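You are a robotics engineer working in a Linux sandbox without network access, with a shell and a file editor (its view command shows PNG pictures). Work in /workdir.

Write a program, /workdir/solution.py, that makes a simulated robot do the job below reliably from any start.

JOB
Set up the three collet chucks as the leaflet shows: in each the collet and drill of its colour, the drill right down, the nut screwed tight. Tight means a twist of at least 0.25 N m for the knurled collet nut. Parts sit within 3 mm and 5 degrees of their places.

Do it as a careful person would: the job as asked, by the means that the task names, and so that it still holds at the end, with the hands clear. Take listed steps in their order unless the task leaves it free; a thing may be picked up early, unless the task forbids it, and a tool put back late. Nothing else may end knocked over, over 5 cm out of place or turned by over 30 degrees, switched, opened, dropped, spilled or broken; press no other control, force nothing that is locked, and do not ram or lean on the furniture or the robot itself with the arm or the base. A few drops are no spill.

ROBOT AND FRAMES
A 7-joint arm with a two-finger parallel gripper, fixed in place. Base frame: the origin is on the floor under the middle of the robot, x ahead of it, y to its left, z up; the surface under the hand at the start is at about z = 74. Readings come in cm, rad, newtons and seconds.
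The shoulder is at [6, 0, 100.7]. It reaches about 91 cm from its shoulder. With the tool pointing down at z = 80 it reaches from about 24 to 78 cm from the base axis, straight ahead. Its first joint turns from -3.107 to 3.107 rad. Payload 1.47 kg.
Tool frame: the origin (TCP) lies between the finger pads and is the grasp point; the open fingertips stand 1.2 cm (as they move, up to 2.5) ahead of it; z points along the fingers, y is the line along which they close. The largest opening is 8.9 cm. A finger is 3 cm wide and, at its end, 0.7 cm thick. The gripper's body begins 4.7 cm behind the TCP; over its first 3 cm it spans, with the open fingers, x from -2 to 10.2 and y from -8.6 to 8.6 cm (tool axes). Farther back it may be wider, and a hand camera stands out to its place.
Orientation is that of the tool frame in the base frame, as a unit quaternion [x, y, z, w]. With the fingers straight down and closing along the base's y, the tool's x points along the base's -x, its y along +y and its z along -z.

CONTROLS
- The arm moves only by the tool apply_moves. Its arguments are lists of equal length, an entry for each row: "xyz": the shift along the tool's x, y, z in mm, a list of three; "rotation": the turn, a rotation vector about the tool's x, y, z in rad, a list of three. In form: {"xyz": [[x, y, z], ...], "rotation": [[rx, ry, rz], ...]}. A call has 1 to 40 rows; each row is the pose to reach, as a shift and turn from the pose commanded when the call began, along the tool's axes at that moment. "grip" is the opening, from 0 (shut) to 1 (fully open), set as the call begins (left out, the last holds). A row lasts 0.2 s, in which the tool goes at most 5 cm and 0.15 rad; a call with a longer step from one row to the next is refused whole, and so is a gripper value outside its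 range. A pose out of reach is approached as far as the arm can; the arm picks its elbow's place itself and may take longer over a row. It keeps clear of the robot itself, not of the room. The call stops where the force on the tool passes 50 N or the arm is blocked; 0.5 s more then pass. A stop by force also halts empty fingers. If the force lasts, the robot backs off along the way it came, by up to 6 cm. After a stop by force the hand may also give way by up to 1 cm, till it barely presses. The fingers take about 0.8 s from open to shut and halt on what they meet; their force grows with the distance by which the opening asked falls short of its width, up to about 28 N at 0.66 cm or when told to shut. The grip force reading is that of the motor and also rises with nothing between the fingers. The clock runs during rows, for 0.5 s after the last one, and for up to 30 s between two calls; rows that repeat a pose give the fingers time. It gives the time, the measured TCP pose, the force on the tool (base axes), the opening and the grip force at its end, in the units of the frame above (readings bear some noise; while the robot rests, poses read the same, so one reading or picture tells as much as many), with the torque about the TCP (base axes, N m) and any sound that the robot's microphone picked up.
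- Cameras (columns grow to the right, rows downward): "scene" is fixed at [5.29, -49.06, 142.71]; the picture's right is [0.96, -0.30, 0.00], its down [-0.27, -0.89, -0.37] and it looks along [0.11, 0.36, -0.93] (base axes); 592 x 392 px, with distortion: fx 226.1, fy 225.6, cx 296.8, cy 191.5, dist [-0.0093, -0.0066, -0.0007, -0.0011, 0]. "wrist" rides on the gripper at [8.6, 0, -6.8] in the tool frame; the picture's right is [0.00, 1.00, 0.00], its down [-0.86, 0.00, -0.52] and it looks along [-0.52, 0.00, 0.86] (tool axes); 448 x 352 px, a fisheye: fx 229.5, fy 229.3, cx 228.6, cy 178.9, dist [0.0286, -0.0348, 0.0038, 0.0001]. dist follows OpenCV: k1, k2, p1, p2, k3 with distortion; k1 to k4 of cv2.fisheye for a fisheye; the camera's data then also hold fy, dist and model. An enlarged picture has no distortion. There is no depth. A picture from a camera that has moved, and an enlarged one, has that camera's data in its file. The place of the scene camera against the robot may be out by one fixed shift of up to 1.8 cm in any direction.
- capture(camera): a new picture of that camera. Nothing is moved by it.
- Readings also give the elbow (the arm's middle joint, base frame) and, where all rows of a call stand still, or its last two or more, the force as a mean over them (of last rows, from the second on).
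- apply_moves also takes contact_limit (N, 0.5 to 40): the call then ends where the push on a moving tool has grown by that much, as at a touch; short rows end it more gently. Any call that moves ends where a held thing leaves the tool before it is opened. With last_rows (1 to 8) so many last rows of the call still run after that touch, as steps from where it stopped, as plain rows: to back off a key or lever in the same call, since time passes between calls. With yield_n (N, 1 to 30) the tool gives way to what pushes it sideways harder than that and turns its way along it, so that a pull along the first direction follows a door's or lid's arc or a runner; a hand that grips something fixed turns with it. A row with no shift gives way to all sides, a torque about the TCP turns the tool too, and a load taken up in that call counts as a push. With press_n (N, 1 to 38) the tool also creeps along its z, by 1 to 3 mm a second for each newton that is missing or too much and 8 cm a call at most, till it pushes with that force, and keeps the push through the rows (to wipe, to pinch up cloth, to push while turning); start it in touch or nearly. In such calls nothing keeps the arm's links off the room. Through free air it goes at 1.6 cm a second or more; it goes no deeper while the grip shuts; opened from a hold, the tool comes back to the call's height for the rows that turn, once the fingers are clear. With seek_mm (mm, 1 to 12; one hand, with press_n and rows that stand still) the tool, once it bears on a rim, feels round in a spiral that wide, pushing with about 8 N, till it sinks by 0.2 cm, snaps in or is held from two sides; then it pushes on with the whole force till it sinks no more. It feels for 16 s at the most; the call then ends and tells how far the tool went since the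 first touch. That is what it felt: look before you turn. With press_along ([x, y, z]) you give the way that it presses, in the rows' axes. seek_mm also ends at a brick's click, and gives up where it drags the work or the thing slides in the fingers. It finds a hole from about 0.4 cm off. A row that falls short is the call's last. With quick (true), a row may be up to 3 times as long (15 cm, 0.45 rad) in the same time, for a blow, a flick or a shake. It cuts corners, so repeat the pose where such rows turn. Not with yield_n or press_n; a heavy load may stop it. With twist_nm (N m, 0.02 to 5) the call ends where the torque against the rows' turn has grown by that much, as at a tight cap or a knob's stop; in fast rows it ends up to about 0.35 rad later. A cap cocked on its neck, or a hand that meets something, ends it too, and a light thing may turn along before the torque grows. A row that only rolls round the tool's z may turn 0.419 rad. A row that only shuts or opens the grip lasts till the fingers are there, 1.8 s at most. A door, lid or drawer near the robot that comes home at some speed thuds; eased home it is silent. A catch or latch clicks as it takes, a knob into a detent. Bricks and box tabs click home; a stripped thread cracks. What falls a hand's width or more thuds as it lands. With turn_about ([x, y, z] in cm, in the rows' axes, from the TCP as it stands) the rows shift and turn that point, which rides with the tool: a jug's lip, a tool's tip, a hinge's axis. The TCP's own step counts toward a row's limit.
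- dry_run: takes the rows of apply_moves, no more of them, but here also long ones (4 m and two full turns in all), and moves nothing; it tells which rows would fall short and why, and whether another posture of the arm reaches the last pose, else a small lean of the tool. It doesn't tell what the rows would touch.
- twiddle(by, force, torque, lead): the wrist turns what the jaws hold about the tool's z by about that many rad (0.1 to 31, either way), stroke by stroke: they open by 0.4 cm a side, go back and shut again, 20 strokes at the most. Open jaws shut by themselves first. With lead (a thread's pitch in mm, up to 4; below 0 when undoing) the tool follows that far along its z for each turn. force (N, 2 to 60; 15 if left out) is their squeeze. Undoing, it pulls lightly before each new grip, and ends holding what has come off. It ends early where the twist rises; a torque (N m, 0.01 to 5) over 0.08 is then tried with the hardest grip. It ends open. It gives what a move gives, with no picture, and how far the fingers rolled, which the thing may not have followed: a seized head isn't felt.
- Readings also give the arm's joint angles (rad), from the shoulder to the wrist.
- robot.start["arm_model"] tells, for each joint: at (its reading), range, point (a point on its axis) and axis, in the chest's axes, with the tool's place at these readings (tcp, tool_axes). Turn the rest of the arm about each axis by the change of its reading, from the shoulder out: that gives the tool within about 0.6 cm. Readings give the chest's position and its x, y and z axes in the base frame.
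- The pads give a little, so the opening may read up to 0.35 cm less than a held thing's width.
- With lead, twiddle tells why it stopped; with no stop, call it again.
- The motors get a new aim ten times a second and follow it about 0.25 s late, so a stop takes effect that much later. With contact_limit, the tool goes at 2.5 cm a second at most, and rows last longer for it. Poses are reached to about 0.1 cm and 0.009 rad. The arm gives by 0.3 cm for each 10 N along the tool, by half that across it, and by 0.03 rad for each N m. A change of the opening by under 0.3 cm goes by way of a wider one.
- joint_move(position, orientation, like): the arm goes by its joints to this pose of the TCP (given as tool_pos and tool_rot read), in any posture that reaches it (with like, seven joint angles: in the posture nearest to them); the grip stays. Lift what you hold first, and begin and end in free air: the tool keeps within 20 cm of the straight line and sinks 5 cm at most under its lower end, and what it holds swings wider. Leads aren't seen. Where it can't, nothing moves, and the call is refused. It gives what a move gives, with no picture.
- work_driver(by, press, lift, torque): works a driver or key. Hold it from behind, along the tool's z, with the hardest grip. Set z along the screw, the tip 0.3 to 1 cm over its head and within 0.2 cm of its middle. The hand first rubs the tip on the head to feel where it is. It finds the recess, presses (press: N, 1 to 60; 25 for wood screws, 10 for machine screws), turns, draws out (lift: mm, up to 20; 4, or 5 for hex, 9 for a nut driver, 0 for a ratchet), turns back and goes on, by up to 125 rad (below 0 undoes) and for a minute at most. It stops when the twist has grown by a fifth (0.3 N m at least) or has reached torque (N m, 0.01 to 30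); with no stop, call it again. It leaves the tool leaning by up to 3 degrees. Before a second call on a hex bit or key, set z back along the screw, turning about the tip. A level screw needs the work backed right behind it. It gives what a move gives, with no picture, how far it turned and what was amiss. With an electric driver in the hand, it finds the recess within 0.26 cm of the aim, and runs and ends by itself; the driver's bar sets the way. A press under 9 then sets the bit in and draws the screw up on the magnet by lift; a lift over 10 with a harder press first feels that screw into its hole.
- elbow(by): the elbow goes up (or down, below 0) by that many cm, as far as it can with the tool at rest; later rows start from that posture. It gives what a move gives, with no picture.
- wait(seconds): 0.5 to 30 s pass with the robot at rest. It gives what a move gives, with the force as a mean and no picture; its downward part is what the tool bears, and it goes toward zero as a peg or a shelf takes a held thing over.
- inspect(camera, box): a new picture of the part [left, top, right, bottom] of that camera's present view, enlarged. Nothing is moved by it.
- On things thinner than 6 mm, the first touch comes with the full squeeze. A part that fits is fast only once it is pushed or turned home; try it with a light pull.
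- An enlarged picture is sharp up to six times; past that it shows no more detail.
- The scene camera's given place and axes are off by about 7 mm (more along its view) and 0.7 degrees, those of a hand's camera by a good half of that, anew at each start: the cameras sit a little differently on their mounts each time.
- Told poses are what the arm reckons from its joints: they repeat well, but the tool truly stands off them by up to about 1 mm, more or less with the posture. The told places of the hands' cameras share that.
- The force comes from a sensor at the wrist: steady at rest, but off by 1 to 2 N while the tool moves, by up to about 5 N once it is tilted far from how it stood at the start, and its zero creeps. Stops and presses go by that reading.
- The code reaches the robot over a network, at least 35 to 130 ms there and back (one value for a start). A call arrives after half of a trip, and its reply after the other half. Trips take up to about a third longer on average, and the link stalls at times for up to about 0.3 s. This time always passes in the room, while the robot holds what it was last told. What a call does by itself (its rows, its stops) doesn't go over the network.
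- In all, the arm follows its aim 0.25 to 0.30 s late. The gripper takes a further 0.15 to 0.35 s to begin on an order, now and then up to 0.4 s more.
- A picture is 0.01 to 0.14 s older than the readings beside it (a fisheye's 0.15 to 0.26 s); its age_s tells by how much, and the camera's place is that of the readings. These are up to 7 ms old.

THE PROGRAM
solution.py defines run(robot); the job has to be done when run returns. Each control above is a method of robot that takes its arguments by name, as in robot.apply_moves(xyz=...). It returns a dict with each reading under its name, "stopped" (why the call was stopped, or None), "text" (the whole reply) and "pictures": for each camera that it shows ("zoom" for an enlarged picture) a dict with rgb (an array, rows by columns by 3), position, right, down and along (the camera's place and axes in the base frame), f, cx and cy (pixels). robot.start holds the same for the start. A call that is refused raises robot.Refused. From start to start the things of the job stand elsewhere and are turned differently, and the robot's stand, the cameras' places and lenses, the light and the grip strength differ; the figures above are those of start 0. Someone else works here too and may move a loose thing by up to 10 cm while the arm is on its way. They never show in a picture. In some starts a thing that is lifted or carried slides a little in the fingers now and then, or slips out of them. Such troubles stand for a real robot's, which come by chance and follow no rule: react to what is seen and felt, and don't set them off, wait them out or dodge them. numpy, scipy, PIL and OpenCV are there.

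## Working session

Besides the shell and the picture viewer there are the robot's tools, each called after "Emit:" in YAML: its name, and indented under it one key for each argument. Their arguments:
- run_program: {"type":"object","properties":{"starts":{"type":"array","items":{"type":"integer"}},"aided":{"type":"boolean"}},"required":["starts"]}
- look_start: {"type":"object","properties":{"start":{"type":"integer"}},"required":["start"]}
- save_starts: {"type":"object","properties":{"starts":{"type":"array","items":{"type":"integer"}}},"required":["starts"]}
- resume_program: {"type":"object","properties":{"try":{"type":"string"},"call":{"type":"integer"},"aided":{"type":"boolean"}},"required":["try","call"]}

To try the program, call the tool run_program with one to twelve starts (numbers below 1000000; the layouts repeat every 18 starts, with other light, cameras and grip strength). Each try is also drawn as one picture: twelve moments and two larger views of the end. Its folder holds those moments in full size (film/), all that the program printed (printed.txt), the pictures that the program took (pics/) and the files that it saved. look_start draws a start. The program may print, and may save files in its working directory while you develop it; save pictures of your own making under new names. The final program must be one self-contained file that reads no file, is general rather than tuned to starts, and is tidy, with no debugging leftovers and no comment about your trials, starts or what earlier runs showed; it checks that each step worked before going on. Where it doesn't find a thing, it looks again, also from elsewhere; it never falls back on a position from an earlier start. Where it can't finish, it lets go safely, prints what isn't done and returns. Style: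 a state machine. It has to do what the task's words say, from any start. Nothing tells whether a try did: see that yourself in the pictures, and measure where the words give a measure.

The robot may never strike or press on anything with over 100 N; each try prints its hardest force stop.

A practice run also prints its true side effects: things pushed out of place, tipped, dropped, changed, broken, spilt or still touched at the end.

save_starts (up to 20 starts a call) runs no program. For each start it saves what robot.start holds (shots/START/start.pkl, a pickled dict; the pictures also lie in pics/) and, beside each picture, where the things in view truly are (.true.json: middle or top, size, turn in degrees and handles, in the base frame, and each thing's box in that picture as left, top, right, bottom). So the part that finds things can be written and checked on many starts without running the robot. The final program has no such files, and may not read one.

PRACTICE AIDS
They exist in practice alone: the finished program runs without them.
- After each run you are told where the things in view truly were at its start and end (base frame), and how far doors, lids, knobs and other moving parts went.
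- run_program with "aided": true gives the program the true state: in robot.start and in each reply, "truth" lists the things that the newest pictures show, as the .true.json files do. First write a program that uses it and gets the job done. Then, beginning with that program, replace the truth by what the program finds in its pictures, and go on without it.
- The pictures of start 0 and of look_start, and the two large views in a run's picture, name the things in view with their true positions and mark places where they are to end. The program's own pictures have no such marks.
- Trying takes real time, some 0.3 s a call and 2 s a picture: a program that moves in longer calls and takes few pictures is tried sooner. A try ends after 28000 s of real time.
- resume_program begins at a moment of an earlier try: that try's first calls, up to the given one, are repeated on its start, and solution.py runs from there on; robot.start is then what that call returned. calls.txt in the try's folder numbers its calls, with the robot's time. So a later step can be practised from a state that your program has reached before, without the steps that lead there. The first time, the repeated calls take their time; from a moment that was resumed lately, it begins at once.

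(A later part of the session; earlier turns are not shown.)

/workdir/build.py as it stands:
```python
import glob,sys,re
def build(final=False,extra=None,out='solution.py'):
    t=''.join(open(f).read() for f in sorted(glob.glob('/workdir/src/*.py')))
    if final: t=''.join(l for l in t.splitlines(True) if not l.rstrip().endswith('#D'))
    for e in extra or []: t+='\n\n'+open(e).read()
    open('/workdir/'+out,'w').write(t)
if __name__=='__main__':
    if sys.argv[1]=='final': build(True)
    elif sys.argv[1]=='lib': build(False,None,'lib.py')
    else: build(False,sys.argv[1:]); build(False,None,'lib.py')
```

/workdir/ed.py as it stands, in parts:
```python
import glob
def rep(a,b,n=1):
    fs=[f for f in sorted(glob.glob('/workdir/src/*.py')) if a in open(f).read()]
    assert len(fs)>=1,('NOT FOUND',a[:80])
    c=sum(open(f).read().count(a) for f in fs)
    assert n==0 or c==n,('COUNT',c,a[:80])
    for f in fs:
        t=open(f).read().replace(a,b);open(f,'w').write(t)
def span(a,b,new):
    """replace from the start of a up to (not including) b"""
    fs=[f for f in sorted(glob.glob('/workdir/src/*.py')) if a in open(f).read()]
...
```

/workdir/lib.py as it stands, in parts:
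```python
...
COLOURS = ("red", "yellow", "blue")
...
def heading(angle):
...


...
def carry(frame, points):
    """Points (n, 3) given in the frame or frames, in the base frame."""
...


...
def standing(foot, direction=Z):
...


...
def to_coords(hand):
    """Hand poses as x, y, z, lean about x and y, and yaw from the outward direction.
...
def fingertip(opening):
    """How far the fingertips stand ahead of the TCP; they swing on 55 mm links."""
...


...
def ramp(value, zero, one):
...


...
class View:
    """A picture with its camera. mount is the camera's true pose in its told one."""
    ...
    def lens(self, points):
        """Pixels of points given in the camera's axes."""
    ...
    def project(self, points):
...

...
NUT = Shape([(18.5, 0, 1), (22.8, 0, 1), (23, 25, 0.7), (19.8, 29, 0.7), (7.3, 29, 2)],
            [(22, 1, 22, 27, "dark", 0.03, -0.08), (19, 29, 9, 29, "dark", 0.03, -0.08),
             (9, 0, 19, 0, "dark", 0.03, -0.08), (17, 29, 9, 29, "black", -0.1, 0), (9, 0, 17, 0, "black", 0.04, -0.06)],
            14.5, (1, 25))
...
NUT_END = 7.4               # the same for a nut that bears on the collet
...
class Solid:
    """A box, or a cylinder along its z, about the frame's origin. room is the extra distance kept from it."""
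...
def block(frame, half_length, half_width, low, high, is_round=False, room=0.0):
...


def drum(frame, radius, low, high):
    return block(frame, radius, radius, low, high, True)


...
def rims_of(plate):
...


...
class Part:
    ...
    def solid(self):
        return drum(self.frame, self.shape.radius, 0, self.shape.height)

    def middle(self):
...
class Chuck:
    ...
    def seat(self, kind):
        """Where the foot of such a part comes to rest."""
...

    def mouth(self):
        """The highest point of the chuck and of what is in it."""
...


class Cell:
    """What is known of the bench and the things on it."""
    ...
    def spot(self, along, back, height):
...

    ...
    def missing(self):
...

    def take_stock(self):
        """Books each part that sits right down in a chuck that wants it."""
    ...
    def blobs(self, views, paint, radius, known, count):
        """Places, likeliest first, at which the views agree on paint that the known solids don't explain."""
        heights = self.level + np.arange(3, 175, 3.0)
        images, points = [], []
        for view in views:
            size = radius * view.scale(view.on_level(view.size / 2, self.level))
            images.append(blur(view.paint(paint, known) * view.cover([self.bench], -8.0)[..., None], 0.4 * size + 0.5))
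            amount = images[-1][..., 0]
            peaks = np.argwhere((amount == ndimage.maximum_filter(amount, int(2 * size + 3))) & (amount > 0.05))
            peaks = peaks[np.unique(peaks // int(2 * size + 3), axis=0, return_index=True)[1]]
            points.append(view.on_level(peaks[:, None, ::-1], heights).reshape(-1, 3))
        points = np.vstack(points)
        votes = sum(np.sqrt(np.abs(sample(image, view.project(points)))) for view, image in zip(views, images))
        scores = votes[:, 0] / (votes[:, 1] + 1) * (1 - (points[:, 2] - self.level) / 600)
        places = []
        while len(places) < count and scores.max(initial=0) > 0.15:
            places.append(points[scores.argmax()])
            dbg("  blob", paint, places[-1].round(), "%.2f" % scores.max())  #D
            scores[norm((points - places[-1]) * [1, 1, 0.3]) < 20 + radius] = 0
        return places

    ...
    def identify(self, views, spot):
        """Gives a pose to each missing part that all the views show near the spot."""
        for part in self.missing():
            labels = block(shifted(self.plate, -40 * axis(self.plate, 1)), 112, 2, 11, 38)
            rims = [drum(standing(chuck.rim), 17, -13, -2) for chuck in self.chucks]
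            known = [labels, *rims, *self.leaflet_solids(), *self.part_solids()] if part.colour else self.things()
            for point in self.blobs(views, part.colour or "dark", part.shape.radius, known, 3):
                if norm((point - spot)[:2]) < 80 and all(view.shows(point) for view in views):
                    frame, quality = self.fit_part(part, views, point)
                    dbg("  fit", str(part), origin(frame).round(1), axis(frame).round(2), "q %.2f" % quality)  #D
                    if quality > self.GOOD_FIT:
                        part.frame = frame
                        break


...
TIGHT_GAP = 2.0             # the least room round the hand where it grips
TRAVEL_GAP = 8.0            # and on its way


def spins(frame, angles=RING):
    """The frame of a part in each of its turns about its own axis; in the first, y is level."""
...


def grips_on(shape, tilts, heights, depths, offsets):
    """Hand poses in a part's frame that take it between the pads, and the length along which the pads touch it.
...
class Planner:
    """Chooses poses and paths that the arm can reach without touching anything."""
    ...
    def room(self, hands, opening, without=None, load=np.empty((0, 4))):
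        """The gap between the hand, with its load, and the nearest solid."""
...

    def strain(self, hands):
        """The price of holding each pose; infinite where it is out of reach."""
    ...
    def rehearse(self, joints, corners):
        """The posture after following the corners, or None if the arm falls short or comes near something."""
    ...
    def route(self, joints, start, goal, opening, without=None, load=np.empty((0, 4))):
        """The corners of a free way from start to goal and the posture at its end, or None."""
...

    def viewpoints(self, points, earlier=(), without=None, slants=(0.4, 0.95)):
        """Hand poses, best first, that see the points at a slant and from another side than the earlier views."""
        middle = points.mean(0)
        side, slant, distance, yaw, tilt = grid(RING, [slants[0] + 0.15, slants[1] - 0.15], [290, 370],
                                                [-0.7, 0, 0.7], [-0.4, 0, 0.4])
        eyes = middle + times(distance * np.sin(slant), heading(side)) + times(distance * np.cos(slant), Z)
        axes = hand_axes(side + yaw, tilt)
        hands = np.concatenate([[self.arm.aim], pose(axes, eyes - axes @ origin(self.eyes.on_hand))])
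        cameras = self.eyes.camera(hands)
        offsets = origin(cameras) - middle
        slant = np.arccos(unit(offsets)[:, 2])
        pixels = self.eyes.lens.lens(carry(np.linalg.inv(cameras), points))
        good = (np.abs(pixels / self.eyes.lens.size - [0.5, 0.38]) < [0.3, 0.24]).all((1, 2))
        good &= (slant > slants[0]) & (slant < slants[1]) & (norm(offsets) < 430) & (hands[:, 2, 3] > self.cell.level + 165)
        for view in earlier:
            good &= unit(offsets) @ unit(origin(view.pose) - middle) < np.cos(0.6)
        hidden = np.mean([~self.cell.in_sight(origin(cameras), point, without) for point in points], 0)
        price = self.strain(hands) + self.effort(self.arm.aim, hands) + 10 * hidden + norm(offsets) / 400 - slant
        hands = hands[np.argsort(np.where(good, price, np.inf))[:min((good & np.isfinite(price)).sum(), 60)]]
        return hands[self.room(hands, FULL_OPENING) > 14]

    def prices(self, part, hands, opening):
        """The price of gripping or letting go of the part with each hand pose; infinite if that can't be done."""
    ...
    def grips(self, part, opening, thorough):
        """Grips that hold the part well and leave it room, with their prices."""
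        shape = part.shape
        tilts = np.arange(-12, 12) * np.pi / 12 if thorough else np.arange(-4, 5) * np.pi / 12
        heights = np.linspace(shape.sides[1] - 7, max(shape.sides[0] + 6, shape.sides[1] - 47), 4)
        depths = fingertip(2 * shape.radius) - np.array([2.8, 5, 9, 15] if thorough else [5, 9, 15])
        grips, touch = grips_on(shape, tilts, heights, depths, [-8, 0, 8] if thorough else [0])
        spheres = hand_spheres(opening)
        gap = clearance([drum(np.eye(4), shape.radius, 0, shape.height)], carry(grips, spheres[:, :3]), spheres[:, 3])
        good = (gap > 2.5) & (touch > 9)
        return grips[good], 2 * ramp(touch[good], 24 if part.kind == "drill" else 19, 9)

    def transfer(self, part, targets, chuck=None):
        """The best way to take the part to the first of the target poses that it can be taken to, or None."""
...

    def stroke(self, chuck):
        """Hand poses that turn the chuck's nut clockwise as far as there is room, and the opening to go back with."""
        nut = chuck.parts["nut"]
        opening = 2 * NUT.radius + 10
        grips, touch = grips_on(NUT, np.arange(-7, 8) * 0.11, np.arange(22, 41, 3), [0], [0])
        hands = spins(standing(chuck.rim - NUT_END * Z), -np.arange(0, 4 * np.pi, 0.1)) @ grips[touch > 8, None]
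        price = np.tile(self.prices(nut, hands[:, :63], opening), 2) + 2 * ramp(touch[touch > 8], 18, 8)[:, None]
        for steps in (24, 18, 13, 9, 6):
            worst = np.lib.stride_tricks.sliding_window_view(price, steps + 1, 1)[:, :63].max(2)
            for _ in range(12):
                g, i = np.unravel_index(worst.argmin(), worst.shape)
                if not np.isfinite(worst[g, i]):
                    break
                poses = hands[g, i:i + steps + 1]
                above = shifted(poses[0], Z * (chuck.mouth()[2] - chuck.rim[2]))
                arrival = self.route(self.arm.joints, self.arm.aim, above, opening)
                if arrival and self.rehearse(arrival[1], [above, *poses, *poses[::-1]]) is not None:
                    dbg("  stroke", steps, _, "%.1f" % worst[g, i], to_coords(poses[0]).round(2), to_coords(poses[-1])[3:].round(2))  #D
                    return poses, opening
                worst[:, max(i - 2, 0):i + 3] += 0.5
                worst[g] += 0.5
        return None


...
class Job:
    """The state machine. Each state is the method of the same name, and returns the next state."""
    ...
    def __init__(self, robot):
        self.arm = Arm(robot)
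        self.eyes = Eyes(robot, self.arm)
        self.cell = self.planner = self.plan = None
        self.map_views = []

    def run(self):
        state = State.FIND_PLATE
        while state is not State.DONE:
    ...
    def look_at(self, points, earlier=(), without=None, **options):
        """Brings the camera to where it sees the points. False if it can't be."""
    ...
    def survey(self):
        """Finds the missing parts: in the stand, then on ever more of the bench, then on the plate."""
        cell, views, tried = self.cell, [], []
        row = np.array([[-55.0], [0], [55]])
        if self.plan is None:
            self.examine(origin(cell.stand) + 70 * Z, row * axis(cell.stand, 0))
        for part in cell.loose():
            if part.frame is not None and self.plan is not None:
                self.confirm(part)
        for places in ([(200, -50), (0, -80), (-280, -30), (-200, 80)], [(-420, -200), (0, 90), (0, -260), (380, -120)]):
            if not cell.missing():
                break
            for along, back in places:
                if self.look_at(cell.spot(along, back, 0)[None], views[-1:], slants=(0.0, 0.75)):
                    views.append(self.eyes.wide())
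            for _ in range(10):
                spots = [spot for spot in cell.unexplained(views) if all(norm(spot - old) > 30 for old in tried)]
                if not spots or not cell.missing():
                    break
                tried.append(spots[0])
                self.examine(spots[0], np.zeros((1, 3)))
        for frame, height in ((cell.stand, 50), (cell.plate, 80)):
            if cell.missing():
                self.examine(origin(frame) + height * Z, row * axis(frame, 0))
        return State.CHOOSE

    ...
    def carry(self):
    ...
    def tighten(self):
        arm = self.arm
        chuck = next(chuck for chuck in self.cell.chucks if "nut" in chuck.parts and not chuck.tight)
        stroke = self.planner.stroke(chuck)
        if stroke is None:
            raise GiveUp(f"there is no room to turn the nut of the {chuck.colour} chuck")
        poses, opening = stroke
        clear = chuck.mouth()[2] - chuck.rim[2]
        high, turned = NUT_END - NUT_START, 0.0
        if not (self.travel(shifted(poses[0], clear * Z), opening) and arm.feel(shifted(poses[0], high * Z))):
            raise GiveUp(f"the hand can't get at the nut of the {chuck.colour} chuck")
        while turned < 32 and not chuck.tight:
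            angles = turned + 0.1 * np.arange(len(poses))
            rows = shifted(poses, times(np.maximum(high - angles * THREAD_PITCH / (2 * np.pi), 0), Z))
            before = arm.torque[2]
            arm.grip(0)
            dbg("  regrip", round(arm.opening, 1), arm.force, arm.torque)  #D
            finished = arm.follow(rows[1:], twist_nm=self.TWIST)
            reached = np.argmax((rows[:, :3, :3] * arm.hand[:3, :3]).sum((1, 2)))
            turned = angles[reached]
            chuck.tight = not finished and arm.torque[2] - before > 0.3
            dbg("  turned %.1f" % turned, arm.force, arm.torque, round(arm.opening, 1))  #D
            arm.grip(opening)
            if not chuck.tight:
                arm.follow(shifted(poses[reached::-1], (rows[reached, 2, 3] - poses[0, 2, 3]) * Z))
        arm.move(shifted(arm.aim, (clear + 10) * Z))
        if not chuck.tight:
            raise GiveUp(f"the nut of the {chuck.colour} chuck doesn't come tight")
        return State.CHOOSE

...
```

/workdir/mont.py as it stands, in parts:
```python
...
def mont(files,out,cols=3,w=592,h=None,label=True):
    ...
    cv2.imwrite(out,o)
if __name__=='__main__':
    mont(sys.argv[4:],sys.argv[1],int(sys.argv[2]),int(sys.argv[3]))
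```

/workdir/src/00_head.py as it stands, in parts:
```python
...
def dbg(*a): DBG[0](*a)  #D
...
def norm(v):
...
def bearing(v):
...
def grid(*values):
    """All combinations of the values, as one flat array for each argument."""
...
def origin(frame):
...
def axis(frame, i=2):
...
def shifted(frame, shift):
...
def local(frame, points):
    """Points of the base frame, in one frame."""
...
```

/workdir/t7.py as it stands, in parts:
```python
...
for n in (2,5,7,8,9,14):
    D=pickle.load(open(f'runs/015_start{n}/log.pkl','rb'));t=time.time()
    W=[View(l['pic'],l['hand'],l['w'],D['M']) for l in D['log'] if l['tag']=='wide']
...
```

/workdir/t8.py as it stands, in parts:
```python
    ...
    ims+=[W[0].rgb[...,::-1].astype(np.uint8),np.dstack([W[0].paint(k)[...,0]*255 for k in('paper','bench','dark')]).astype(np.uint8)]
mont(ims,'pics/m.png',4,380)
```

```bash
cd /workdir; wc -l runs/016_start2/dbg.txt; head -90 runs/016_start2/dbg.txt | cut -c1-150; tail -2 runs/016_start2/dbg.txt
```

```text
346 runs/016_start2/dbg.txt
   1.1 p0 FIND_PLATE 
   3.5 p2 MAP 
  11.3 p5 leaflet [ 392. -672.  740.] -2.37 0.93
  11.3 p5 stand [ 167. -762.  740.] -1.83 0.65
  11.3 p5 CALIBRATE 
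  47.3 p14 cal 27 0.29 [ 332.8 -531.   740. ] [ 1.3  0.1 -4. ]
  47.3 p14 leaflet [ 394. -674.  740.] -2.37 0.93
  47.3 p14 stand [ 165. -769.  740.] 1.32 0.65
  47.3 p14 SURVEY 
  60.5 p16   blob red [ 148. -817.  791.] 0.26
  60.5 p16   blob red [ 103. -707.  902.] 0.17
  60.5 p16   blob red [ 169. -866.  743.] 0.15
  60.5 p16   fit red collet [ 168.  -792.4  807.7] [-0.32 -0.66 -0.68] q 0.10
  60.5 p16   blob yellow [ 149. -815.  821.] 0.40
  60.5 p16   blob yellow [ 179. -711.  788.] 0.38
  60.5 p16   blob yellow [ 187. -745.  881.] 0.26
  60.5 p16   fit yellow collet [ 170.6 -790.8  829.9] [-0.45 -0.74 -0.5 ] q 0.21
  60.5 p16   fit yellow collet [ 191.8 -694.7  825.6] [-0.23 -0.38 -0.9 ] q 0.18
  60.5 p16   blob blue [ 164. -765.  788.] 0.26
  60.5 p16   blob blue [ 119. -688.  884.] 0.18
  60.5 p16   blob blue [ 184. -801.  743.] 0.16
  60.5 p16   fit blue collet [ 164.8 -746.5  811.3] [ 0.04 -0.55 -0.83] q 0.00
  60.5 p16   fit blue collet [ 170.  -785.8  775.8] [ 0.35 -0.57 -0.75] q 0.00
  60.5 p16   blob red [ 149. -818.  791.] 0.52
  60.5 p16   blob red [ 183. -752.  854.] 0.34
  60.5 p16   blob red [ 103. -707.  902.] 0.33
  60.5 p16   fit red drill [ 149.  -817.1  746. ] [-0.    0.01  1.  ] q 0.70
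  60.5 p16   blob yellow [ 179. -711.  788.] 0.58
  60.5 p16   blob yellow [ 213. -665.  872.] 0.37
  60.5 p16   blob yellow [ 138. -664.  866.] 0.37
  60.5 p16   fit yellow drill [ 178.5 -711.5  746. ] [-0.    0.01  1.  ] q 0.70
  60.5 p16   blob blue [ 164. -767.  785.] 0.43
  60.5 p16   blob blue [ 119. -688.  884.] 0.29
  60.5 p16   blob blue [ 151. -744.  815.] 0.29
  60.5 p16   fit blue drill [ 163.6 -764.3  746. ] [-0.  0.  1.] q 0.64
  76.3 p20   blob clutter [ 552. -304.  743.] 0.77
  76.3 p20   blob clutter [ 528. -329.  761.] 0.71
  76.3 p20   blob clutter [ 250. -290.  767.] 0.69
  76.3 p20   blob clutter [ 483. -372.  743.] 0.69
  76.3 p20   blob clutter [ 397. -179.  764.] 0.63
  76.3 p20   blob clutter [ 692. -260.  758.] 0.61
  76.3 p20   blob clutter [ 563. -231.  767.] 0.61
  76.3 p20   blob clutter [ 658. -272.  782.] 0.52
  76.3 p20   blob clutter [ 543. -257.  785.] 0.51
  76.3 p20   blob clutter [ 472. -400.  779.] 0.49
  76.3 p20   blob clutter [ 482. -331.  824.] 0.49
  76.3 p20   blob clutter [ 403. -368.  872.] 0.48
  76.3 p20   blob clutter [ 586. -206.  758.] 0.47
  76.3 p20   blob clutter [ 315. -402.  860.] 0.46
  83.0 p22   blob yellow [ 574. -222.  749.] 0.50
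  83.0 p22   blob yellow [ 551. -250.  779.] 0.41
  83.0 p22   blob yellow [ 528. -224.  791.] 0.34
  83.0 p22   blob dark [ 550. -305.  746.] 0.65
  83.0 p22   blob dark [ 490. -386.  749.] 0.64
  83.0 p22   blob dark [ 455. -411.  788.] 0.46
  83.0 p22   fit nut [ 546.6 -309.7  740. ] [-0.  0.  1.] q 0.84
  83.0 p22   blob dark [ 490. -386.  749.] 0.64
  83.0 p22   blob dark [ 455. -411.  788.] 0.46
  83.0 p22   blob dark [ 430. -340.  827.] 0.42
  83.0 p22   blob dark [ 490. -386.  749.] 0.64
  83.0 p22   blob dark [ 455. -411.  788.] 0.46
  83.0 p22   blob dark [ 430. -340.  827.] 0.42
  83.0 p22   blob clutter [ 250. -290.  767.] 0.69
  83.0 p22   blob clutter [ 483. -372.  743.] 0.69
  83.0 p22   blob clutter [ 397. -179.  764.] 0.63
  83.0 p22   blob clutter [ 692. -260.  758.] 0.61
  83.0 p22   blob clutter [ 563. -231.  767.] 0.61
  83.0 p22   blob clutter [ 658. -272.  782.] 0.52
  83.0 p22   blob clutter [ 543. -257.  785.] 0.51
  83.0 p22   blob clutter [ 468. -398.  785.] 0.51
  83.0 p22   blob clutter [ 403. -368.  872.] 0.48
  83.0 p22   blob clutter [ 586. -206.  758.] 0.47
  83.0 p22   blob clutter [ 395. -216.  785.] 0.41
  83.0 p22   blob clutter [ 510. -261.  815.] 0.40
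  83.0 p22   blob clutter [ 391. -147.  746.] 0.40
  83.0 p22   blob clutter [ 353. -464.  908.] 0.40
  90.5 p24   blob blue [ 251. -290.  749.] 0.39
  90.5 p24   blob blue [ 207. -265.  839.] 0.25
  90.5 p24   blob blue [ 214. -327.  842.] 0.25
  90.5 p24   fit blue collet [ 251.5 -290.5  740. ] [ 0. -0.  1.] q 0.80
  90.5 p24   blob clutter [ 483. -372.  743.] 0.69
  90.5 p24   blob clutter [ 397. -179.  764.] 0.63
  90.5 p24   blob clutter [ 692. -260.  758.] 0.61
  90.5 p24   blob clutter [ 563. -231.  767.] 0.61
  90.5 p24   blob clutter [ 658. -272.  782.] 0.52
  90.5 p24   blob clutter [ 543. -257.  785.] 0.51
  90.5 p24   blob clutter [ 468. -398.  785.] 0.51
  90.5 p24   blob clutter [ 403. -368.  872.] 0.48
  90.5 p24   blob clutter [ 586. -206.  758.] 0.47
  90.5 p24   blob clutter [ 395. -216.  785.] 0.41

 480.0 p74 real 331 cpu 114
```

```bash
cd /workdir && grep -v blob runs/016_start2/dbg.txt | sed -n 18,85p | cut -c1-170; cat > pv.py <<'E'
# pv.py RUN cols w idx... : montage of logged pictures
import pickle,sys,cv2,numpy as np,glob
from mont import mont
def load(run):
    D=pickle.load(open(glob.glob(f'/workdir/runs/{run}')[0]+'/log.pkl','rb'))
    for l in D['log']: l['pic']['rgb']=cv2.imdecode(l['pic']['rgb'],1)
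    return D
def views(D,idx):
    import lib
    return [lib.View(D['log'][i]['pic'],D['log'][i]['hand'],D['log'][i]['w'],D['M'],D['tone']) for i in idx]
def bright(rgb): return (255*(rgb[...,::-1]/255.)**0.7).astype(np.uint8).copy()
def sq(im):
    n=max(im.shape[:2]);return np.pad(im,((0,n-im.shape[0]),(0,n-im.shape[1]),(0,0)))
if __name__=='__main__':
    D=load(sys.argv[1]);ims=[]
    idx=[k for a in sys.argv[4:] for k in (range(int(a.split('-')[0]),int(a.split('-')[-1])+1))]
    for i in idx:
        im=sq(bright(D['log'][i]['pic']['rgb']));cv2.putText(im,str(i),(3,22),0,0.8,(0,255,255),2);ims.append(im)
    mont(ims,'pics/m.png',int(sys.argv[2]),int(sys.argv[3]))
E
python3 pv.py 016_start2 6 260 15-38
```

```text
  83.0 p22   fit nut [ 546.6 -309.7  740. ] [-0.  0.  1.] q 0.84
  90.5 p24   fit blue collet [ 251.5 -290.5  740. ] [ 0. -0.  1.] q 0.80
  98.6 p26   fit nut [ 479.9 -377.8  740.8] [-0.02 -0.    1.  ] q 0.90
 105.5 p28   fit red collet [ 393.8 -187.8  740. ] [ 0. -0.  1.] q 0.82
 112.5 p30   fit nut [ 700.6 -247.9  741.2] [-0.01 -0.01  1.  ] q 0.89
 117.1 p32   fit yellow collet [ 562.5 -231.7  740. ] [ 0. -0.  1.] q 0.85
 117.1 p32 CHOOSE 
 123.0 p32   plan False 14 0 1.1 grip [ 0.  0. 39.] pick [ 0.    0.   -0.89] place [ 0.    0.   -0.99] 2
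 123.0 p32 GRASP red collet
 135.0 p33   pregrasp [-0.5  0.2  0.1] q 0.92
 140.6 p33   gripped 26.0 [0.1 0.3 0.6] [0.1 0.9 0.4]
 140.6 p33 CARRY red collet
 142.3 p33 PLACE red collet
 143.4 p34   inhand [0.4 0.6 0.1] [-0.005 -0.     0.   ] q 0.87
 145.5 p34    ! stopped in row 5: the force on the tool changed by as much as was asked; the commanded pose now lies on the row's line, as far along as the tool got []
 145.5 p34   down [-0.1 -0.   0.3] [-0.2  0.1 -1.5] 25.5
 147.8 p34 CHECK red collet
 150.7 p35   confirm red collet [0.4 0.8 0.1] q 0.90
 150.7 p35 CHOOSE 
 154.3 p35   plan False 14 0 1.1 grip [ 0.  0. 39.] pick [-0.    0.   -0.76] place [ 0.    0.   -0.73] 2
 154.3 p35 GRASP red collet
 166.0 p36   pregrasp [-0.2 -0.3  0.1] q 0.92
 170.8 p36   gripped 25.5 [-0.3  0.3  0. ] [ 0.3 -0.4  0.5]
 170.8 p36 CARRY red collet
 172.2 p36 PLACE red collet
 173.3 p37   inhand [0.  0.5 0. ] [-0.003  0.     0.   ] q 0.82
 175.3 p37    ! stopped in row 5: the force on the tool changed by as much as was asked; the commanded pose now lies on the row's line, as far along as the tool got []
 175.3 p37   down [ 0.1 -0.2  0.1] [0.  0.6 0.2] 25.2
 177.8 p37 CHECK red collet
 180.2 p38   confirm red collet [0.6 0.6 0.1] q 0.90
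 180.2 p38 CHOOSE 
 180.2 p38   plan False 14 0 0.9 grip [ 0.  0. 39.] pick [-0.   -0.   -0.55] place [ 0.    0.   -0.47] 2
 180.2 p38 GRASP red collet
 191.0 p39   pregrasp [-0.5  0.   0.1] q 0.92
 195.7 p39   gripped 26.0 [ 0.1 -0.3  0.3] [ 0.  -0.1  0.3]
 195.7 p39 CARRY red collet
 197.1 p39 PLACE red collet
 198.2 p40   inhand [0.4 0.6 0.4] [-0.009 -0.001  0.   ] q 0.82
 200.3 p40    ! stopped in row 5: the force on the tool changed by as much as was asked; the commanded pose now lies on the row's line, as far along as the tool got []
 200.3 p40   down [-0.4 -0.4 -0.1] [-0.1  0.2 -0.3] 26.0
 202.8 p40 CHECK red collet
 205.8 p41   confirm red collet [-0.1  0.3  0.1] q 0.90
 205.8 p41 CHOOSE 
 209.4 p41   plan False 14 0 1.0 grip [ 0.  0. 39.] pick [-0.   -0.   -0.46] place [ 0.    0.   -0.47] 2
 209.4 p41 GRASP red collet
 219.2 p42   pregrasp [-0.5 -0.4  0.1] q 0.91
 223.9 p42   gripped 26.0 [ 0.5  0.6 -0.3] [-0.  -0.3 -0. ]
 223.9 p42 CARRY red collet
 225.4 p42 PLACE red collet
 226.6 p43   inhand [0.1 0.6 0.3] [-0.004 -0.001  0.   ] q 0.83
 228.7 p43    ! stopped in row 5: the force on the tool changed by as much as was asked; the commanded pose now lies on the row's line, as far along as the tool got []
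 228.7 p43   down [ 1.   0.1 -0.5] [ 0.  -0.2  0. ] 26.0
 231.0 p43 CHECK red collet
 233.9 p44   confirm red collet [0.2 0.4 0.2] q 0.89
 233.9 p44 CHOOSE 
 233.9 p44   plan False 14 0 0.9 grip [ 0.  0. 39.] pick [ 0.   -0.   -0.32] place [ 0.    0.   -0.21] 2
 233.9 p44 GRASP red collet
 242.9 p45   pregrasp [-0.1 -0.1  0.1] q 0.94
 247.6 p45   gripped 25.5 [ 0.3  0.  -0.2] [-0.   0.3 -0.1]
 247.6 p45 CARRY red collet
 249.0 p45 PLACE red collet
 250.1 p46   inhand [ 0.   0.8 -0.2] [-0.004 -0.001  0.   ] q 0.86
 252.2 p46    ! stopped in row 5: the force on the tool changed by as much as was asked; the commanded pose now lies on the row's line, as far along as the tool got []
 252.2 p46   down [ 0.9 -0.3 -0. ] [ 0.3 -0.2 -0.5] 25.5
 254.4 p46 CHECK red collet
 257.3 p47   confirm red collet [0.4 0.3 0.1] q 0.91
 257.3 p47 CHOOSE 
 261.1 p47   plan False 14 0 1.0 grip [ 0.  0. 39.] pick [-0.   -0.   -0.18] place [ 0.    0.   -0.21] 2
```

View /workdir/pics/m.png

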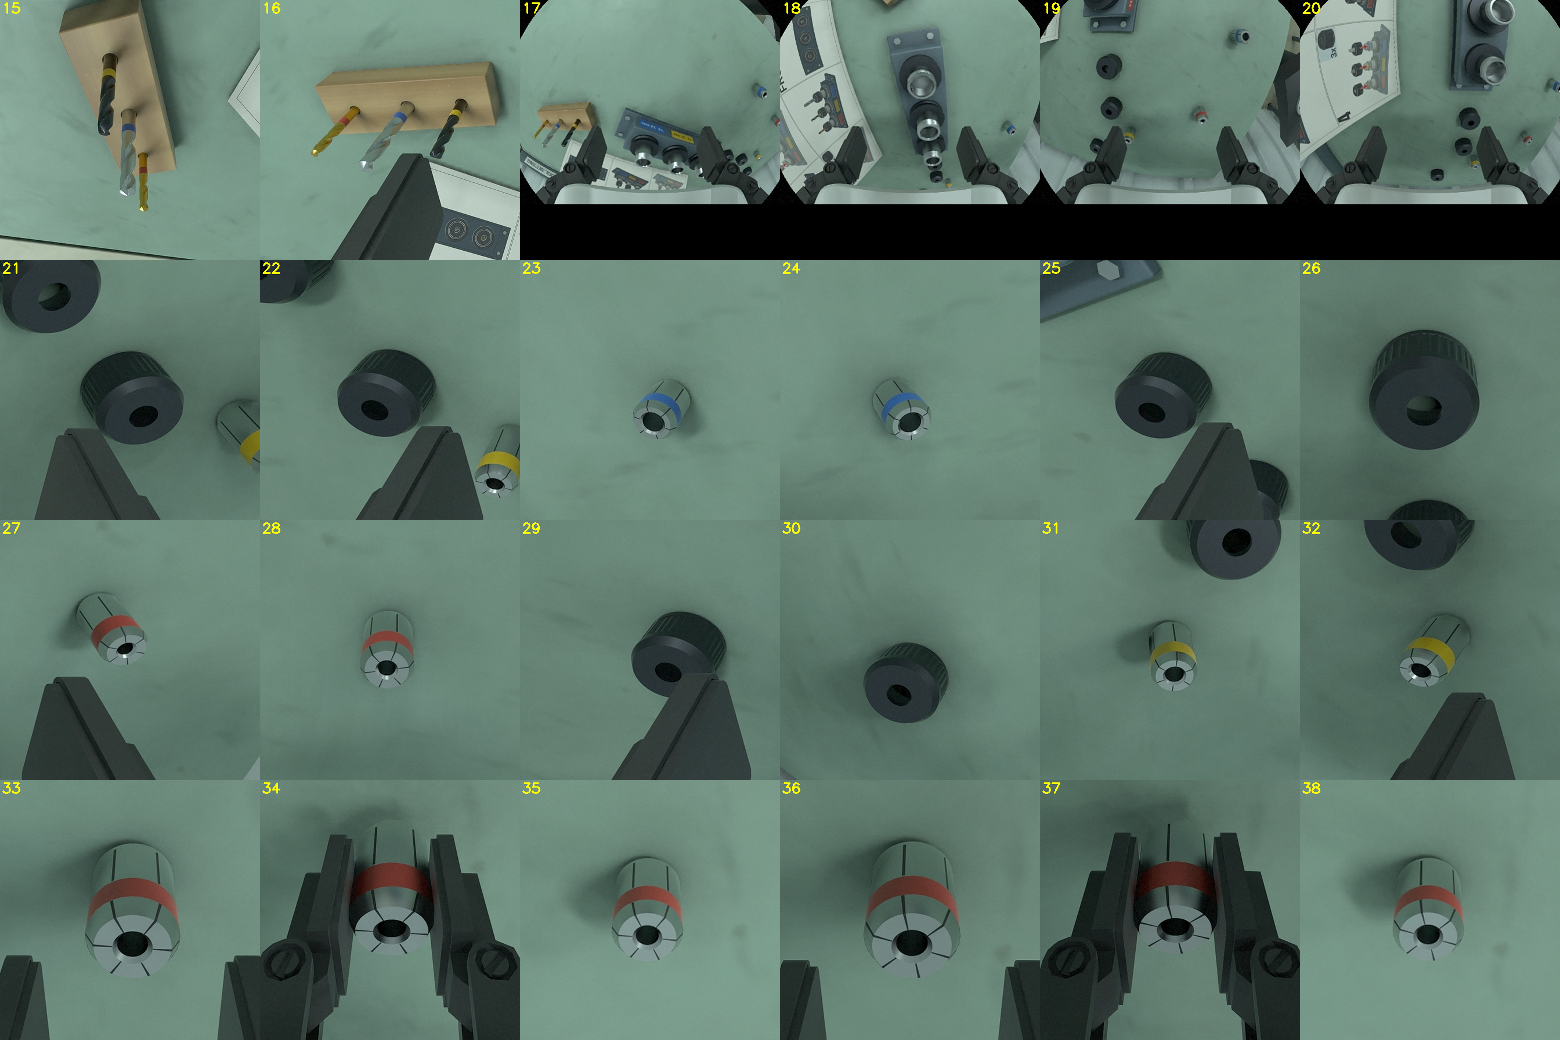

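```bash
cd /workdir && cat > off.py <<'E'
# offline rebuild of a Job at a logged state
from lib import *
import lib,time
from pv import load,views,bright,sq
from mont import mont
np.set_printoptions(suppress=True,precision=2,linewidth=200)
def job_at(D,k):
    s=D['states'][k]
    class R:
        start=D['start']
        def wait(self,**k): return D['start']
        def capture(self,camera): return dict(pictures={'wrist':D['log'][0]['pic']})
    j=Job(R());j.eyes.mount=D['M'];j.eyes.tone=D['tone'];j.arm.aim=j.arm.hand=s['aim'];j.arm.joints=s['joints']
    c=j.cell=Cell(s['plate'],j.arm.chain.shoulder);c.stand=s['stand'];c.leaflet=s['leaflet'];c.bench=Solid(*s['bench'],room=-1.2)
    c.chucks=[Chuck(n,r) for n,r in zip(COLOURS,rims_of(c.plate))]
    for p,(f,i) in zip(c.parts,s['parts']):
        p.frame=f
        if i is not None: p.chuck=c.chucks[i];p.chuck.parts[p.kind]=p
    j.planner=Planner(j.arm,j.eyes,c)
    return j
def first(D,name,n=0): return [k for k,s in enumerate(D['states']) if s['state']==name][n]
def draw(im,view,shape,frame,col=(0,255,0)):
    a=np.linspace(0,2*np.pi,60)
    for r,h in shape.rings[:,:2]:
        p=view.project(carry(frame,r*heading(a)+h*Z))
        cv2.polylines(im,[np.round(p*16).astype(np.int32)],False,col,1,cv2.LINE_AA,4)
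    return im
E
cat > t9.py <<'E'
from off import *
D=load('016_start2');j=job_at(D,first(D,'CHOOSE'));P=j.planner;c=j.cell
p=c.parts[0];k=c.chucks[0]
g,pr=P.grips(p,40,False);pl=spins(standing(k.seat('collet')))@g[:,None]
print(len(g),np.isfinite(P.prices(p,pl,40)).sum())
for nm in('route','rehearse'):
    def w(*a,f=getattr(P,nm),nm=nm,**k):
        r=f(*a,**k);print(nm[:3]+('+' if r is not None else '-'),end=' ');return r
    setattr(P,nm,w)
o=P.complete;n=[0]
def cc(pl):
    r=o(pl);print(r,to_coords(pl.pick),to_coords(pl.place));n[0]+=1
    if n[0]>2: raise SystemExit
    return r
P.complete=cc
P.transfer(p,[standing(k.seat('collet'))],k)
E
python3 t9.py
```

```text
108 0
```

```bash
cd /workdir && cat > e5.py <<'E'
from ed import *
rep('''        heights = np.linspace(shape.sides[1] - 7, max(shape.sides[0] + 6, shape.sides[1] - 47), 4)
''','''        low, high = shape.sides
        heights = [high - below for below in (-4, 0, 4.7, 9, 15, 23, 33, 45) if high - below > low + 5]
''')
rep('good = (gap > 2.5) & (touch > 9)','good = (gap > 2.5) & (touch > (15 if part.kind == "drill" else 7))')
rep('''        for part in self.missing():
            labels''','''        for part in sorted(self.missing(), key=lambda part: (part.kind == "drill") != (norm(spot - origin(self.stand)) < 90)):
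            labels''')
rep('''            dbg("  blob", paint, places[-1].round(), "%.2f" % scores.max())  #D
''','')
rep('''        views = []
        for _ in range(2):
            if self.look_at(spot + extent''','''        views = []
        dbg("  examine", spot.round())  #D
        for _ in range(2):
            if self.look_at(spot + extent''')
E
python3 e5.py; python3 build.py dev.py; python3 t9.py; cat > t10.py <<'E'
from off import *
import sys
D=load(sys.argv[1]);j=job_at(D,first(D,'CHOOSE'));P=j.planner;c=j.cell
for i,p in enumerate(c.parts):
    k=c.chucks[i%3];t=time.time()
    pl=P.transfer(p,[standing(k.seat(p.kind))],k);print(str(p),pl is not None,'%.1f'%(time.time()-t))
    p.frame=standing(k.seat(p.kind));c.take_stock()
    if p.kind=='nut': t=time.time();print(P.stroke(k) is not None,'%.1f'%(time.time()-t))
E
python3 t10.py 016_start2
```

```text
134 0
red collet False 7.2
yellow collet False 6.6
blue collet False 8.4
  plan False 14 0 4.0 grip [-17.   0.  78.] pick [-0.7  -0.79  0.69] place [-0.27 -1.01  0.64] 4
red drill True 0.2
  plan False 14 0 1.6 grip [-5.  0. 99.] pick [-0.19  0.18 -1.02] place [-0.23  0.13 -1.09] 3
yellow drill True 0.7
  plan False 14 0 2.2 grip [-10.   0. 107.] pick [-0.42  0.32 -0.88] place [-0.45  0.26 -0.98] 3
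blue drill True 0.6
  plan False 14 0 3.1 grip [ 0.  0. 34.] pick [-0.   -0.   -0.82] place [ 0.    0.   -0.95] 3
nut True 0.6
  stroke 24 0 1.7 [ 387.63 -476.21  859.94   -0.42   -0.51    0.2 ] [-0.04  0.66 -2.2 ]
True 0.7
  plan False 14 0 3.5 grip [-6.  0. 31.] pick [-0.35 -0.72  0.21] place [-0.56 -0.56  0.23] 4
nut True 0.6
False 0.6
  plan False 14 0 3.6 grip [-6.  0. 31.] pick [-0.1  -0.79  0.2 ] place [-0.56 -0.56  0.35] 4
nut True 0.6
  stroke 13 0 1.7 [ 278.03 -585.81  856.94    0.38   -0.67    1.64] [-0.55 -0.54  0.34]
True 0.7
```

```bash
cd /workdir && python3 -c "
from ed import *
rep('(-4, 0, 4.7, 9','(-4, 0, 4.3, 9')"; python3 build.py dev.py; cat > t11.py <<'E'
from off import *
import sys
D=load(sys.argv[1]);j=job_at(D,first(D,'CHOOSE'));P=j.planner;c=j.cell
print(P.transfer(c.parts[0],[standing(c.chucks[0].seat('collet'))],c.chucks[0]),local(c.plate,origin(c.leaflet)))
for i,p in enumerate(c.parts[:6]): p.frame=standing(c.chucks[i%3].seat(p.kind))
c.take_stock()
for k,p in zip(c.chucks,c.parts[6:]):
    p.frame=standing(k.seat('nut'));c.take_stock();print(k.colour)
    for tilt,h in((0,40),(0,43),(0.22,40),(0.44,31),(0.44,37),(0.44,42),(0.55,31),(0.55,38),(0.66,28),(0.66,35),(0.77,25),(0.9,25),(-0.55,34)):
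        g,t=grips_on(NUT,[tilt],[h],[0],[0])
        H=spins(standing(k.rim-NUT_END*Z),bearing(axis(c.plate,1))+np.arange(-31,32)*0.1)@g[0]
        gap=P.room(H,56,p);st=P.strain(H)
        print('%5.2f %d t%2d'%(tilt,h,t[0]),''.join(' ' if not np.isfinite(s) else '-' if x<0 else str(min(9,int(x))) for x,s in zip(gap,st)))
E
python3 t11.py 016_start2
```

```text
None [ 57.96 143.87   0.  ]
red
 0.00 40 t 6 666666666666      166666666666666666666666661-----4666666666666
 0.00 43 t 3 999999999999      389999999999999999999999983----15999999999999
 0.22 40 t 7 55555555555-      55555555555555555555555555550-----55555555555
 0.44 31 t17 ------------      ---------------------------------------------
 0.44 37 t11 ----44322---      444444444444444444444444444443------22344----
 0.44 42 t 6 ---2875550--      999999999999999999999999999993-----0555782---
 0.55 31 t19 -----------       1111111111111111111111111111110--------------
 0.55 38 t12 ----1------       7777777777777777777777777777771---------1----
 0.66 28 t21 -------              6666666666666666666666666665--------------
 0.66 35 t14 -------              8888888888888888888888888885--------------
 0.77 25 t21 ------                9999999999999999999999999982-------------
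 0.90 25 t19 ----                    99999999999999999999999995-------------
-0.55 34 t16 333333333333      ----------1113111-------       33333333333333
yellow
 0.00 40 t 6 -----------     -----------------------------------------------
 0.00 43 t 3 -----------     -----------------------------------------------
 0.22 40 t 7 -----------     -----------------------------------------------
 0.44 31 t17 -----------     -----------------------------------------------
 0.44 37 t11 -----------     -----------------------------------------------
 0.44 42 t 6 -----------     -----------------------------------------------
 0.55 31 t19 ------             --------------------------------------------
 0.55 38 t12 ------             --------------------------------------------
 0.66 28 t21 ----                 ------------------------3554--------------
 0.66 35 t14 ----                 ------00-----00---------3554--------------
 0.77 25 t21 ---                   -----------------------04871-------------
 0.90 25 t19 --                      ----------------------4894-------------
-0.55 34 t16 -----------     ----------------------            -------------
blue
 0.00 40 t 6 ---------      ------------------------------------------------
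 0.00 43 t 3 ---------      ------------------------------------------------
 0.22 40 t 7 ---------      ------------------------------------------------
 0.44 31 t17 ----               --------------------------------------------
 0.44 37 t11 ----               --------------------------------------------
 0.44 42 t 6 ----               --------------------------------------------
 0.55 31 t19 --                   ------------------------------------------
 0.55 38 t12 --                   ------------------------------------------
 0.66 28 t21 4                     -----------------------244444444444444444
 0.66 35 t14 4                     -----------------------244444444444444444
 0.77 25 t21                        ----------------------048999999999999999
 0.90 25 t19                         ----------------------4899999999999999 
-0.55 34 t16 ---------      -------------------                  -----------
```

```bash
cd /workdir && cat > t11.py <<'E'
from off import *
import sys
D=load(sys.argv[1]);j=job_at(D,first(D,'CHOOSE'));P=j.planner;c=j.cell
p=c.parts[0];g,t=grips_on(p.shape,[0],[31.7],[fingertip(26)-5],[0]);print(t,[P.room(spins(standing(c.chucks[0].seat('collet')))@g[0],w,p).max() for w in(26,40)])
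for i,p in enumerate(c.parts[:6]): p.frame=standing(c.chucks[i%3].seat(p.kind))
c.take_stock()
for k,p in zip(c.chucks,c.parts[6:]):
    p.frame=standing(k.seat('nut'));c.take_stock();print(k.colour);res=[]
    for tilt,h,d,o in zip(*grid(np.arange(-6,7)*0.11,[12,16,20],[7,11,15],[-9,-5,0,5,9])):
        g,t=grips_on(NUT,[tilt],[h],[d],[o])
        if t[0]<12 or tilt*o<0: continue
        H=spins(standing(k.rim-NUT_END*Z),bearing(axis(c.plate,1))+np.arange(-31,32)*0.1)@g[0]
        gap=P.room(H,55,p);st=P.strain(H)
        s=''.join(' ' if not np.isfinite(s) else '-' if x<0 else str(min(9,int(x))) for x,s in zip(gap,st))
        import re
        res.append((max([len(x) for x in re.findall('[2-9]+',s+s)]+[0]),-abs(tilt),'%5.2f h%d d%2d o%2d t%2d'%(tilt,h,d,o,t[0]),s))
    for r in sorted(res)[::-1][:7]:print(r[0],*r[2:])
E
python3 t11.py 016_start2
```

```text
[7] [np.float64(2.2999999349999336), np.float64(4.652572374139586)]
red
31  0.44 h20 d15 o 9 t12 ------------      99999999999999999999999999999980-------------
31  0.44 h20 d15 o 5 t12 ---1--------      7777777777777777777777777777775----------1---
31  0.44 h20 d11 o 9 t16 ------------      7777777777777777777777777777776--------------
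31  0.44 h20 d11 o 5 t16 ------------      4444444444444444444444444444443--------------
31  0.44 h20 d 7 o 9 t21 ------------      5555555555555555555555555555555--------------
31  0.44 h16 d15 o 9 t16 ------------      99999999999999999999999999999980-------------
31  0.44 h16 d15 o 5 t16 ------------      5555555555555555555555555555555--------------
yellow
10 -0.44 h20 d15 o-5 t12 44443112---     40----------------------        40-----21134444
10 -0.44 h20 d11 o-5 t16 22222--0---     2------------------------       2------0--22222
8 -0.44 h20 d15 o-9 t12 5533---0---     84---------------------          2-----0---3355
8 -0.44 h20 d11 o-9 t16 5532-------     62----------------------        61---------2355
8 -0.44 h20 d 7 o-9 t21 4432-------     41----------------------        4----------2344
8 -0.44 h16 d15 o-5 t16 44441------     40----------------------        4---------14444
8 -0.44 h16 d11 o-5 t20 22220------     2------------------------      22---------02222
blue
21  0.44 h20 d15 o 9 t12 777                 -------------------------577777777777777777
21  0.44 h20 d11 o 9 t16 555                 -------------------------355555555555555555
21  0.44 h20 d 7 o 9 t21 333                 -------------------------233333333333333333
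21  0.44 h16 d15 o 9 t16 777                 -------------------------577777777777777777
21  0.44 h16 d11 o 9 t20 555                 -------------------------355555555555555555
21  0.44 h16 d 7 o 9 t24 333                 -------------------------233333333333333333
21  0.44 h12 d15 o 9 t20 777                 -------------------------577777777777777777
```

```bash
cd /workdir && cat > e6.py <<'E'
from ed import *
rep('''def drum(frame, radius, low, high):
    return block(frame, radius, radius, low, high, True)''','''def drum(frame, radius, low, high, room=0.0):
    return block(frame, radius, radius, low, high, True, room)''')
rep('''        return drum(self.frame, self.shape.radius, 0, self.shape.height)
''','''        """A drill in a chuck is known so well that the hand's links may pass it more closely."""
        room = -2.5 if self.chuck and self.kind == "drill" else 0.0
        return drum(self.frame, self.shape.radius, 0, self.shape.height, room)
''')
rep('(15 if part.kind == "drill" else 7))','(15 if part.kind == "drill" else 6))')
E
python3 e6.py; python3 build.py dev.py; sed -i 's/t\[0\]<12/t[0]<9/; s/\[12,16,20\]/[16,20,23]/; s/\[::-1\]\[:7\]/[::-1][:12 if k.colour=="yellow" else 3]/' t11.py; python3 t11.py 016_start2
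```

```text
[7] [np.float64(2.2999999349999336), np.float64(4.652572374139586)]
red
32  0.44 h23 d15 o 9 t 9 --10--------      99999999999999999999999999999993---------01--
32  0.44 h20 d15 o 9 t12 --00--------      99999999999999999999999999999993---------00--
32  0.44 h16 d15 o 9 t16 ------------      99999999999999999999999999999993-------------
yellow
19  0.44 h23 d15 o 0 t 9 ----------      222---2222222222222222222---22222--------------
18 -0.33 h23 d11 o-9 t13 222222222--     2----------122222221----------2221----222222222
18 -0.33 h20 d15 o-9 t11 333333333--     3----------133333331----------3332----333333333
18 -0.44 h23 d15 o 0 t 9 222222222--     2----------022222220-----      2221---222222222
18 -0.44 h23 d11 o-5 t13 555554352--     51-------------0---------       51----253455555
18 -0.44 h20 d15 o 0 t12 222222222--     2-----------1012101------      221----222222222
18 -0.44 h16 d15 o 0 t16 222222222--     2--------------2---------      22-----222222222
17  0.33 h23 d11 o 9 t13 ----0------      2----0222222222222222220----2221---------0----
17  0.33 h20 d15 o 9 t11 ----0------      30----33333333333333333----03332---------0----
17  0.33 h20 d11 o 9 t16 -----------      2----0222222222222222220----2221--------------
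17  0.44 h23 d15 o 5 t 9 ---------        72----46577775657777564----27776--------------
17  0.44 h20 d15 o 5 t12 ---------        60----34347743334774343----06776--------------
blue
24  0.33 h16 d15 o 9 t15 2222222         20--------120-----021--------022222222222222222
23 -0.33 h20 d15 o-9 t11 22222101--     22222222222222222222222          2------10122222
23 -0.33 h16 d15 o-9 t15 222220----     22222222222222222222222          2--------022222
```

```bash
cd /workdir && cat > e7.py <<'E'
from ed import *
span('''    def stroke(self, chuck):''',None,'''    def stroke(self, chuck):
        """Hand poses, 0.1 rad apart, that turn the chuck's nut clockwise as far as there is room; or None."""
        grips, touch = grips_on(NUT, [-0.55, -0.44, -0.33, 0, 0.33, 0.44, 0.55, 0.7], [16, 20], [12, 15], [-9, -5, 0, 5, 9])
        hands = spins(standing(chuck.rim - NUT_END * Z), -np.arange(0, 4 * np.pi, 0.1)) @ grips[touch > 9, None]
        price = self.prices(chuck.parts["nut"], hands[:, :63], NUT_OPENING) + ramp(touch[touch > 9], 18, 8)[:, None]
        windows = np.lib.stride_tricks.sliding_window_view(np.tile(price, 2), 25, 1)[:, :63]
        price = np.maximum.accumulate(windows, 2) + 30 / (np.arange(25) + 0.01)
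        for _ in range(40):
            g, first, steps = np.unravel_index(price.argmin(), price.shape)
            if price[g, first, steps] > 20:
                break
            poses = hands[g, first:first + steps + 1]
            above = shifted(poses[0], chuck.mouth() - chuck.rim)
            arrival = self.route(self.arm.joints, self.arm.aim, above, NUT_OPENING)
            if arrival and self.rehearse(arrival[1], [above, *poses, *poses[::-1]]) is not None:
                dbg("  stroke", steps, _, "%.1f" % price[g, first, steps], to_coords(poses[0]).round(2), to_coords(poses[-1])[3:].round(2), "gap %.1f" % self.room(poses, NUT_OPENING, chuck.parts["nut"]).min())  #D
                return poses
            price[:, max(first - 2, 0):first + 3, max(steps - 3, 0):] += 0.5
            price[g] += 0.5
        return None
''')
rep('''TRAVEL_GAP = 8.0            # and on its way
''','''TRAVEL_GAP = 8.0            # and on its way
NUT_OPENING = 54.0          # with which the fingers go back round a nut
''')
rep('''        stroke = self.planner.stroke(chuck)
        if stroke is None:''','''        poses, opening = self.planner.stroke(chuck), NUT_OPENING
        if poses is None:''')
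rep('''        poses, opening = stroke
''','')
rep('[-8, 0, 8] if thorough else [0])','[-8, 0, 8] if thorough or shape is NUT else [0])')
rep('''        good = (np.abs(pixels / self.eyes.lens.size - [0.5, 0.38]) < [0.3, 0.24]).all((1, 2))
        good &= (slant''','''        aside = (np.abs(pixels / self.eyes.lens.size - [0.5, 0.37]) / [0.3, 0.2]).max((1, 2))
        good = (aside < 1) & (slant''')
rep('10 * hidden + norm(offsets) / 400 - slant','10 * hidden + norm(offsets) / 400 + aside / 2')
rep('''[slants[0] + 0.15, slants[1] - 0.15], [290, 370],
                                                [-0.7, 0, 0.7], [-0.4, 0, 0.4])''','''np.linspace(*slants, 7)[1::2], [290, 370],
                                                [-0.7, 0, 0.7], [-0.5, -0.25, 0, 0.25])''')
rep('slants=(0.4, 0.95)','slants=(0.45, 0.95)')
rep('slants=(0.0, 0.75)','slants=(0.1, 0.7)')
E
python3 e7.py; python3 build.py dev.py;python3 t10.py 016_start2
```

```text
  plan False 14 3 4.4 grip [ 0.  0. 52.] pick [ 0.    0.   -1.42] place [ 0.    0.   -1.47] 3
red collet True 1.0
  plan False 14 0 4.3 grip [ 0.  0. 52.] pick [ 0.    0.   -1.04] place [ 0.    0.   -1.08] 3
yellow collet True 0.7
  plan False 14 0 4.3 grip [ 0.  0. 52.] pick [ 0.    0.   -0.82] place [ 0.   0.  -0.7] 3
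blue collet True 0.8
  plan False 14 0 4.0 grip [-17.   0.  78.] pick [-0.7  -0.79  0.69] place [-0.27 -1.01  0.64] 4
red drill True 0.2
  plan False 14 0 1.6 grip [-5.  0. 99.] pick [-0.19  0.18 -1.02] place [-0.23  0.13 -1.09] 3
yellow drill True 0.7
  plan False 14 0 2.2 grip [-10.   0. 107.] pick [-0.42  0.32 -0.88] place [-0.45  0.26 -0.98] 3
blue drill True 0.6
  plan False 14 0 2.7 grip [ 0.  0. 33.] pick [-0.   -0.   -0.82] place [ 0.    0.   -0.95] 3
nut True 1.6
  stroke 24 0 2.7 [ 377.38 -467.79  851.96   -0.28   -0.34    0.2 ] [-0.02  0.44 -2.22] gap 8.8
True 1.4
  plan False 14 0 3.5 grip [-6.  0. 31.] pick [-0.35 -0.72  0.21] place [-0.56 -0.56  0.23] 4
nut True 1.5
  stroke 16 0 4.5 [ 332.83 -517.63  860.21   -0.33   -0.     -0.57] [ 0.01  0.33 -2.18] gap 3.8
True 1.1
  plan False 14 0 3.6 grip [-6.  0. 31.] pick [-0.1  -0.79  0.2 ] place [-0.56 -0.56  0.35] 4
nut True 1.3
  stroke 16 0 3.3 [ 267.99 -594.47  851.96    0.29   -0.33    1.86] [-0.34 -0.28  0.25] gap 7.9
True 1.2
```

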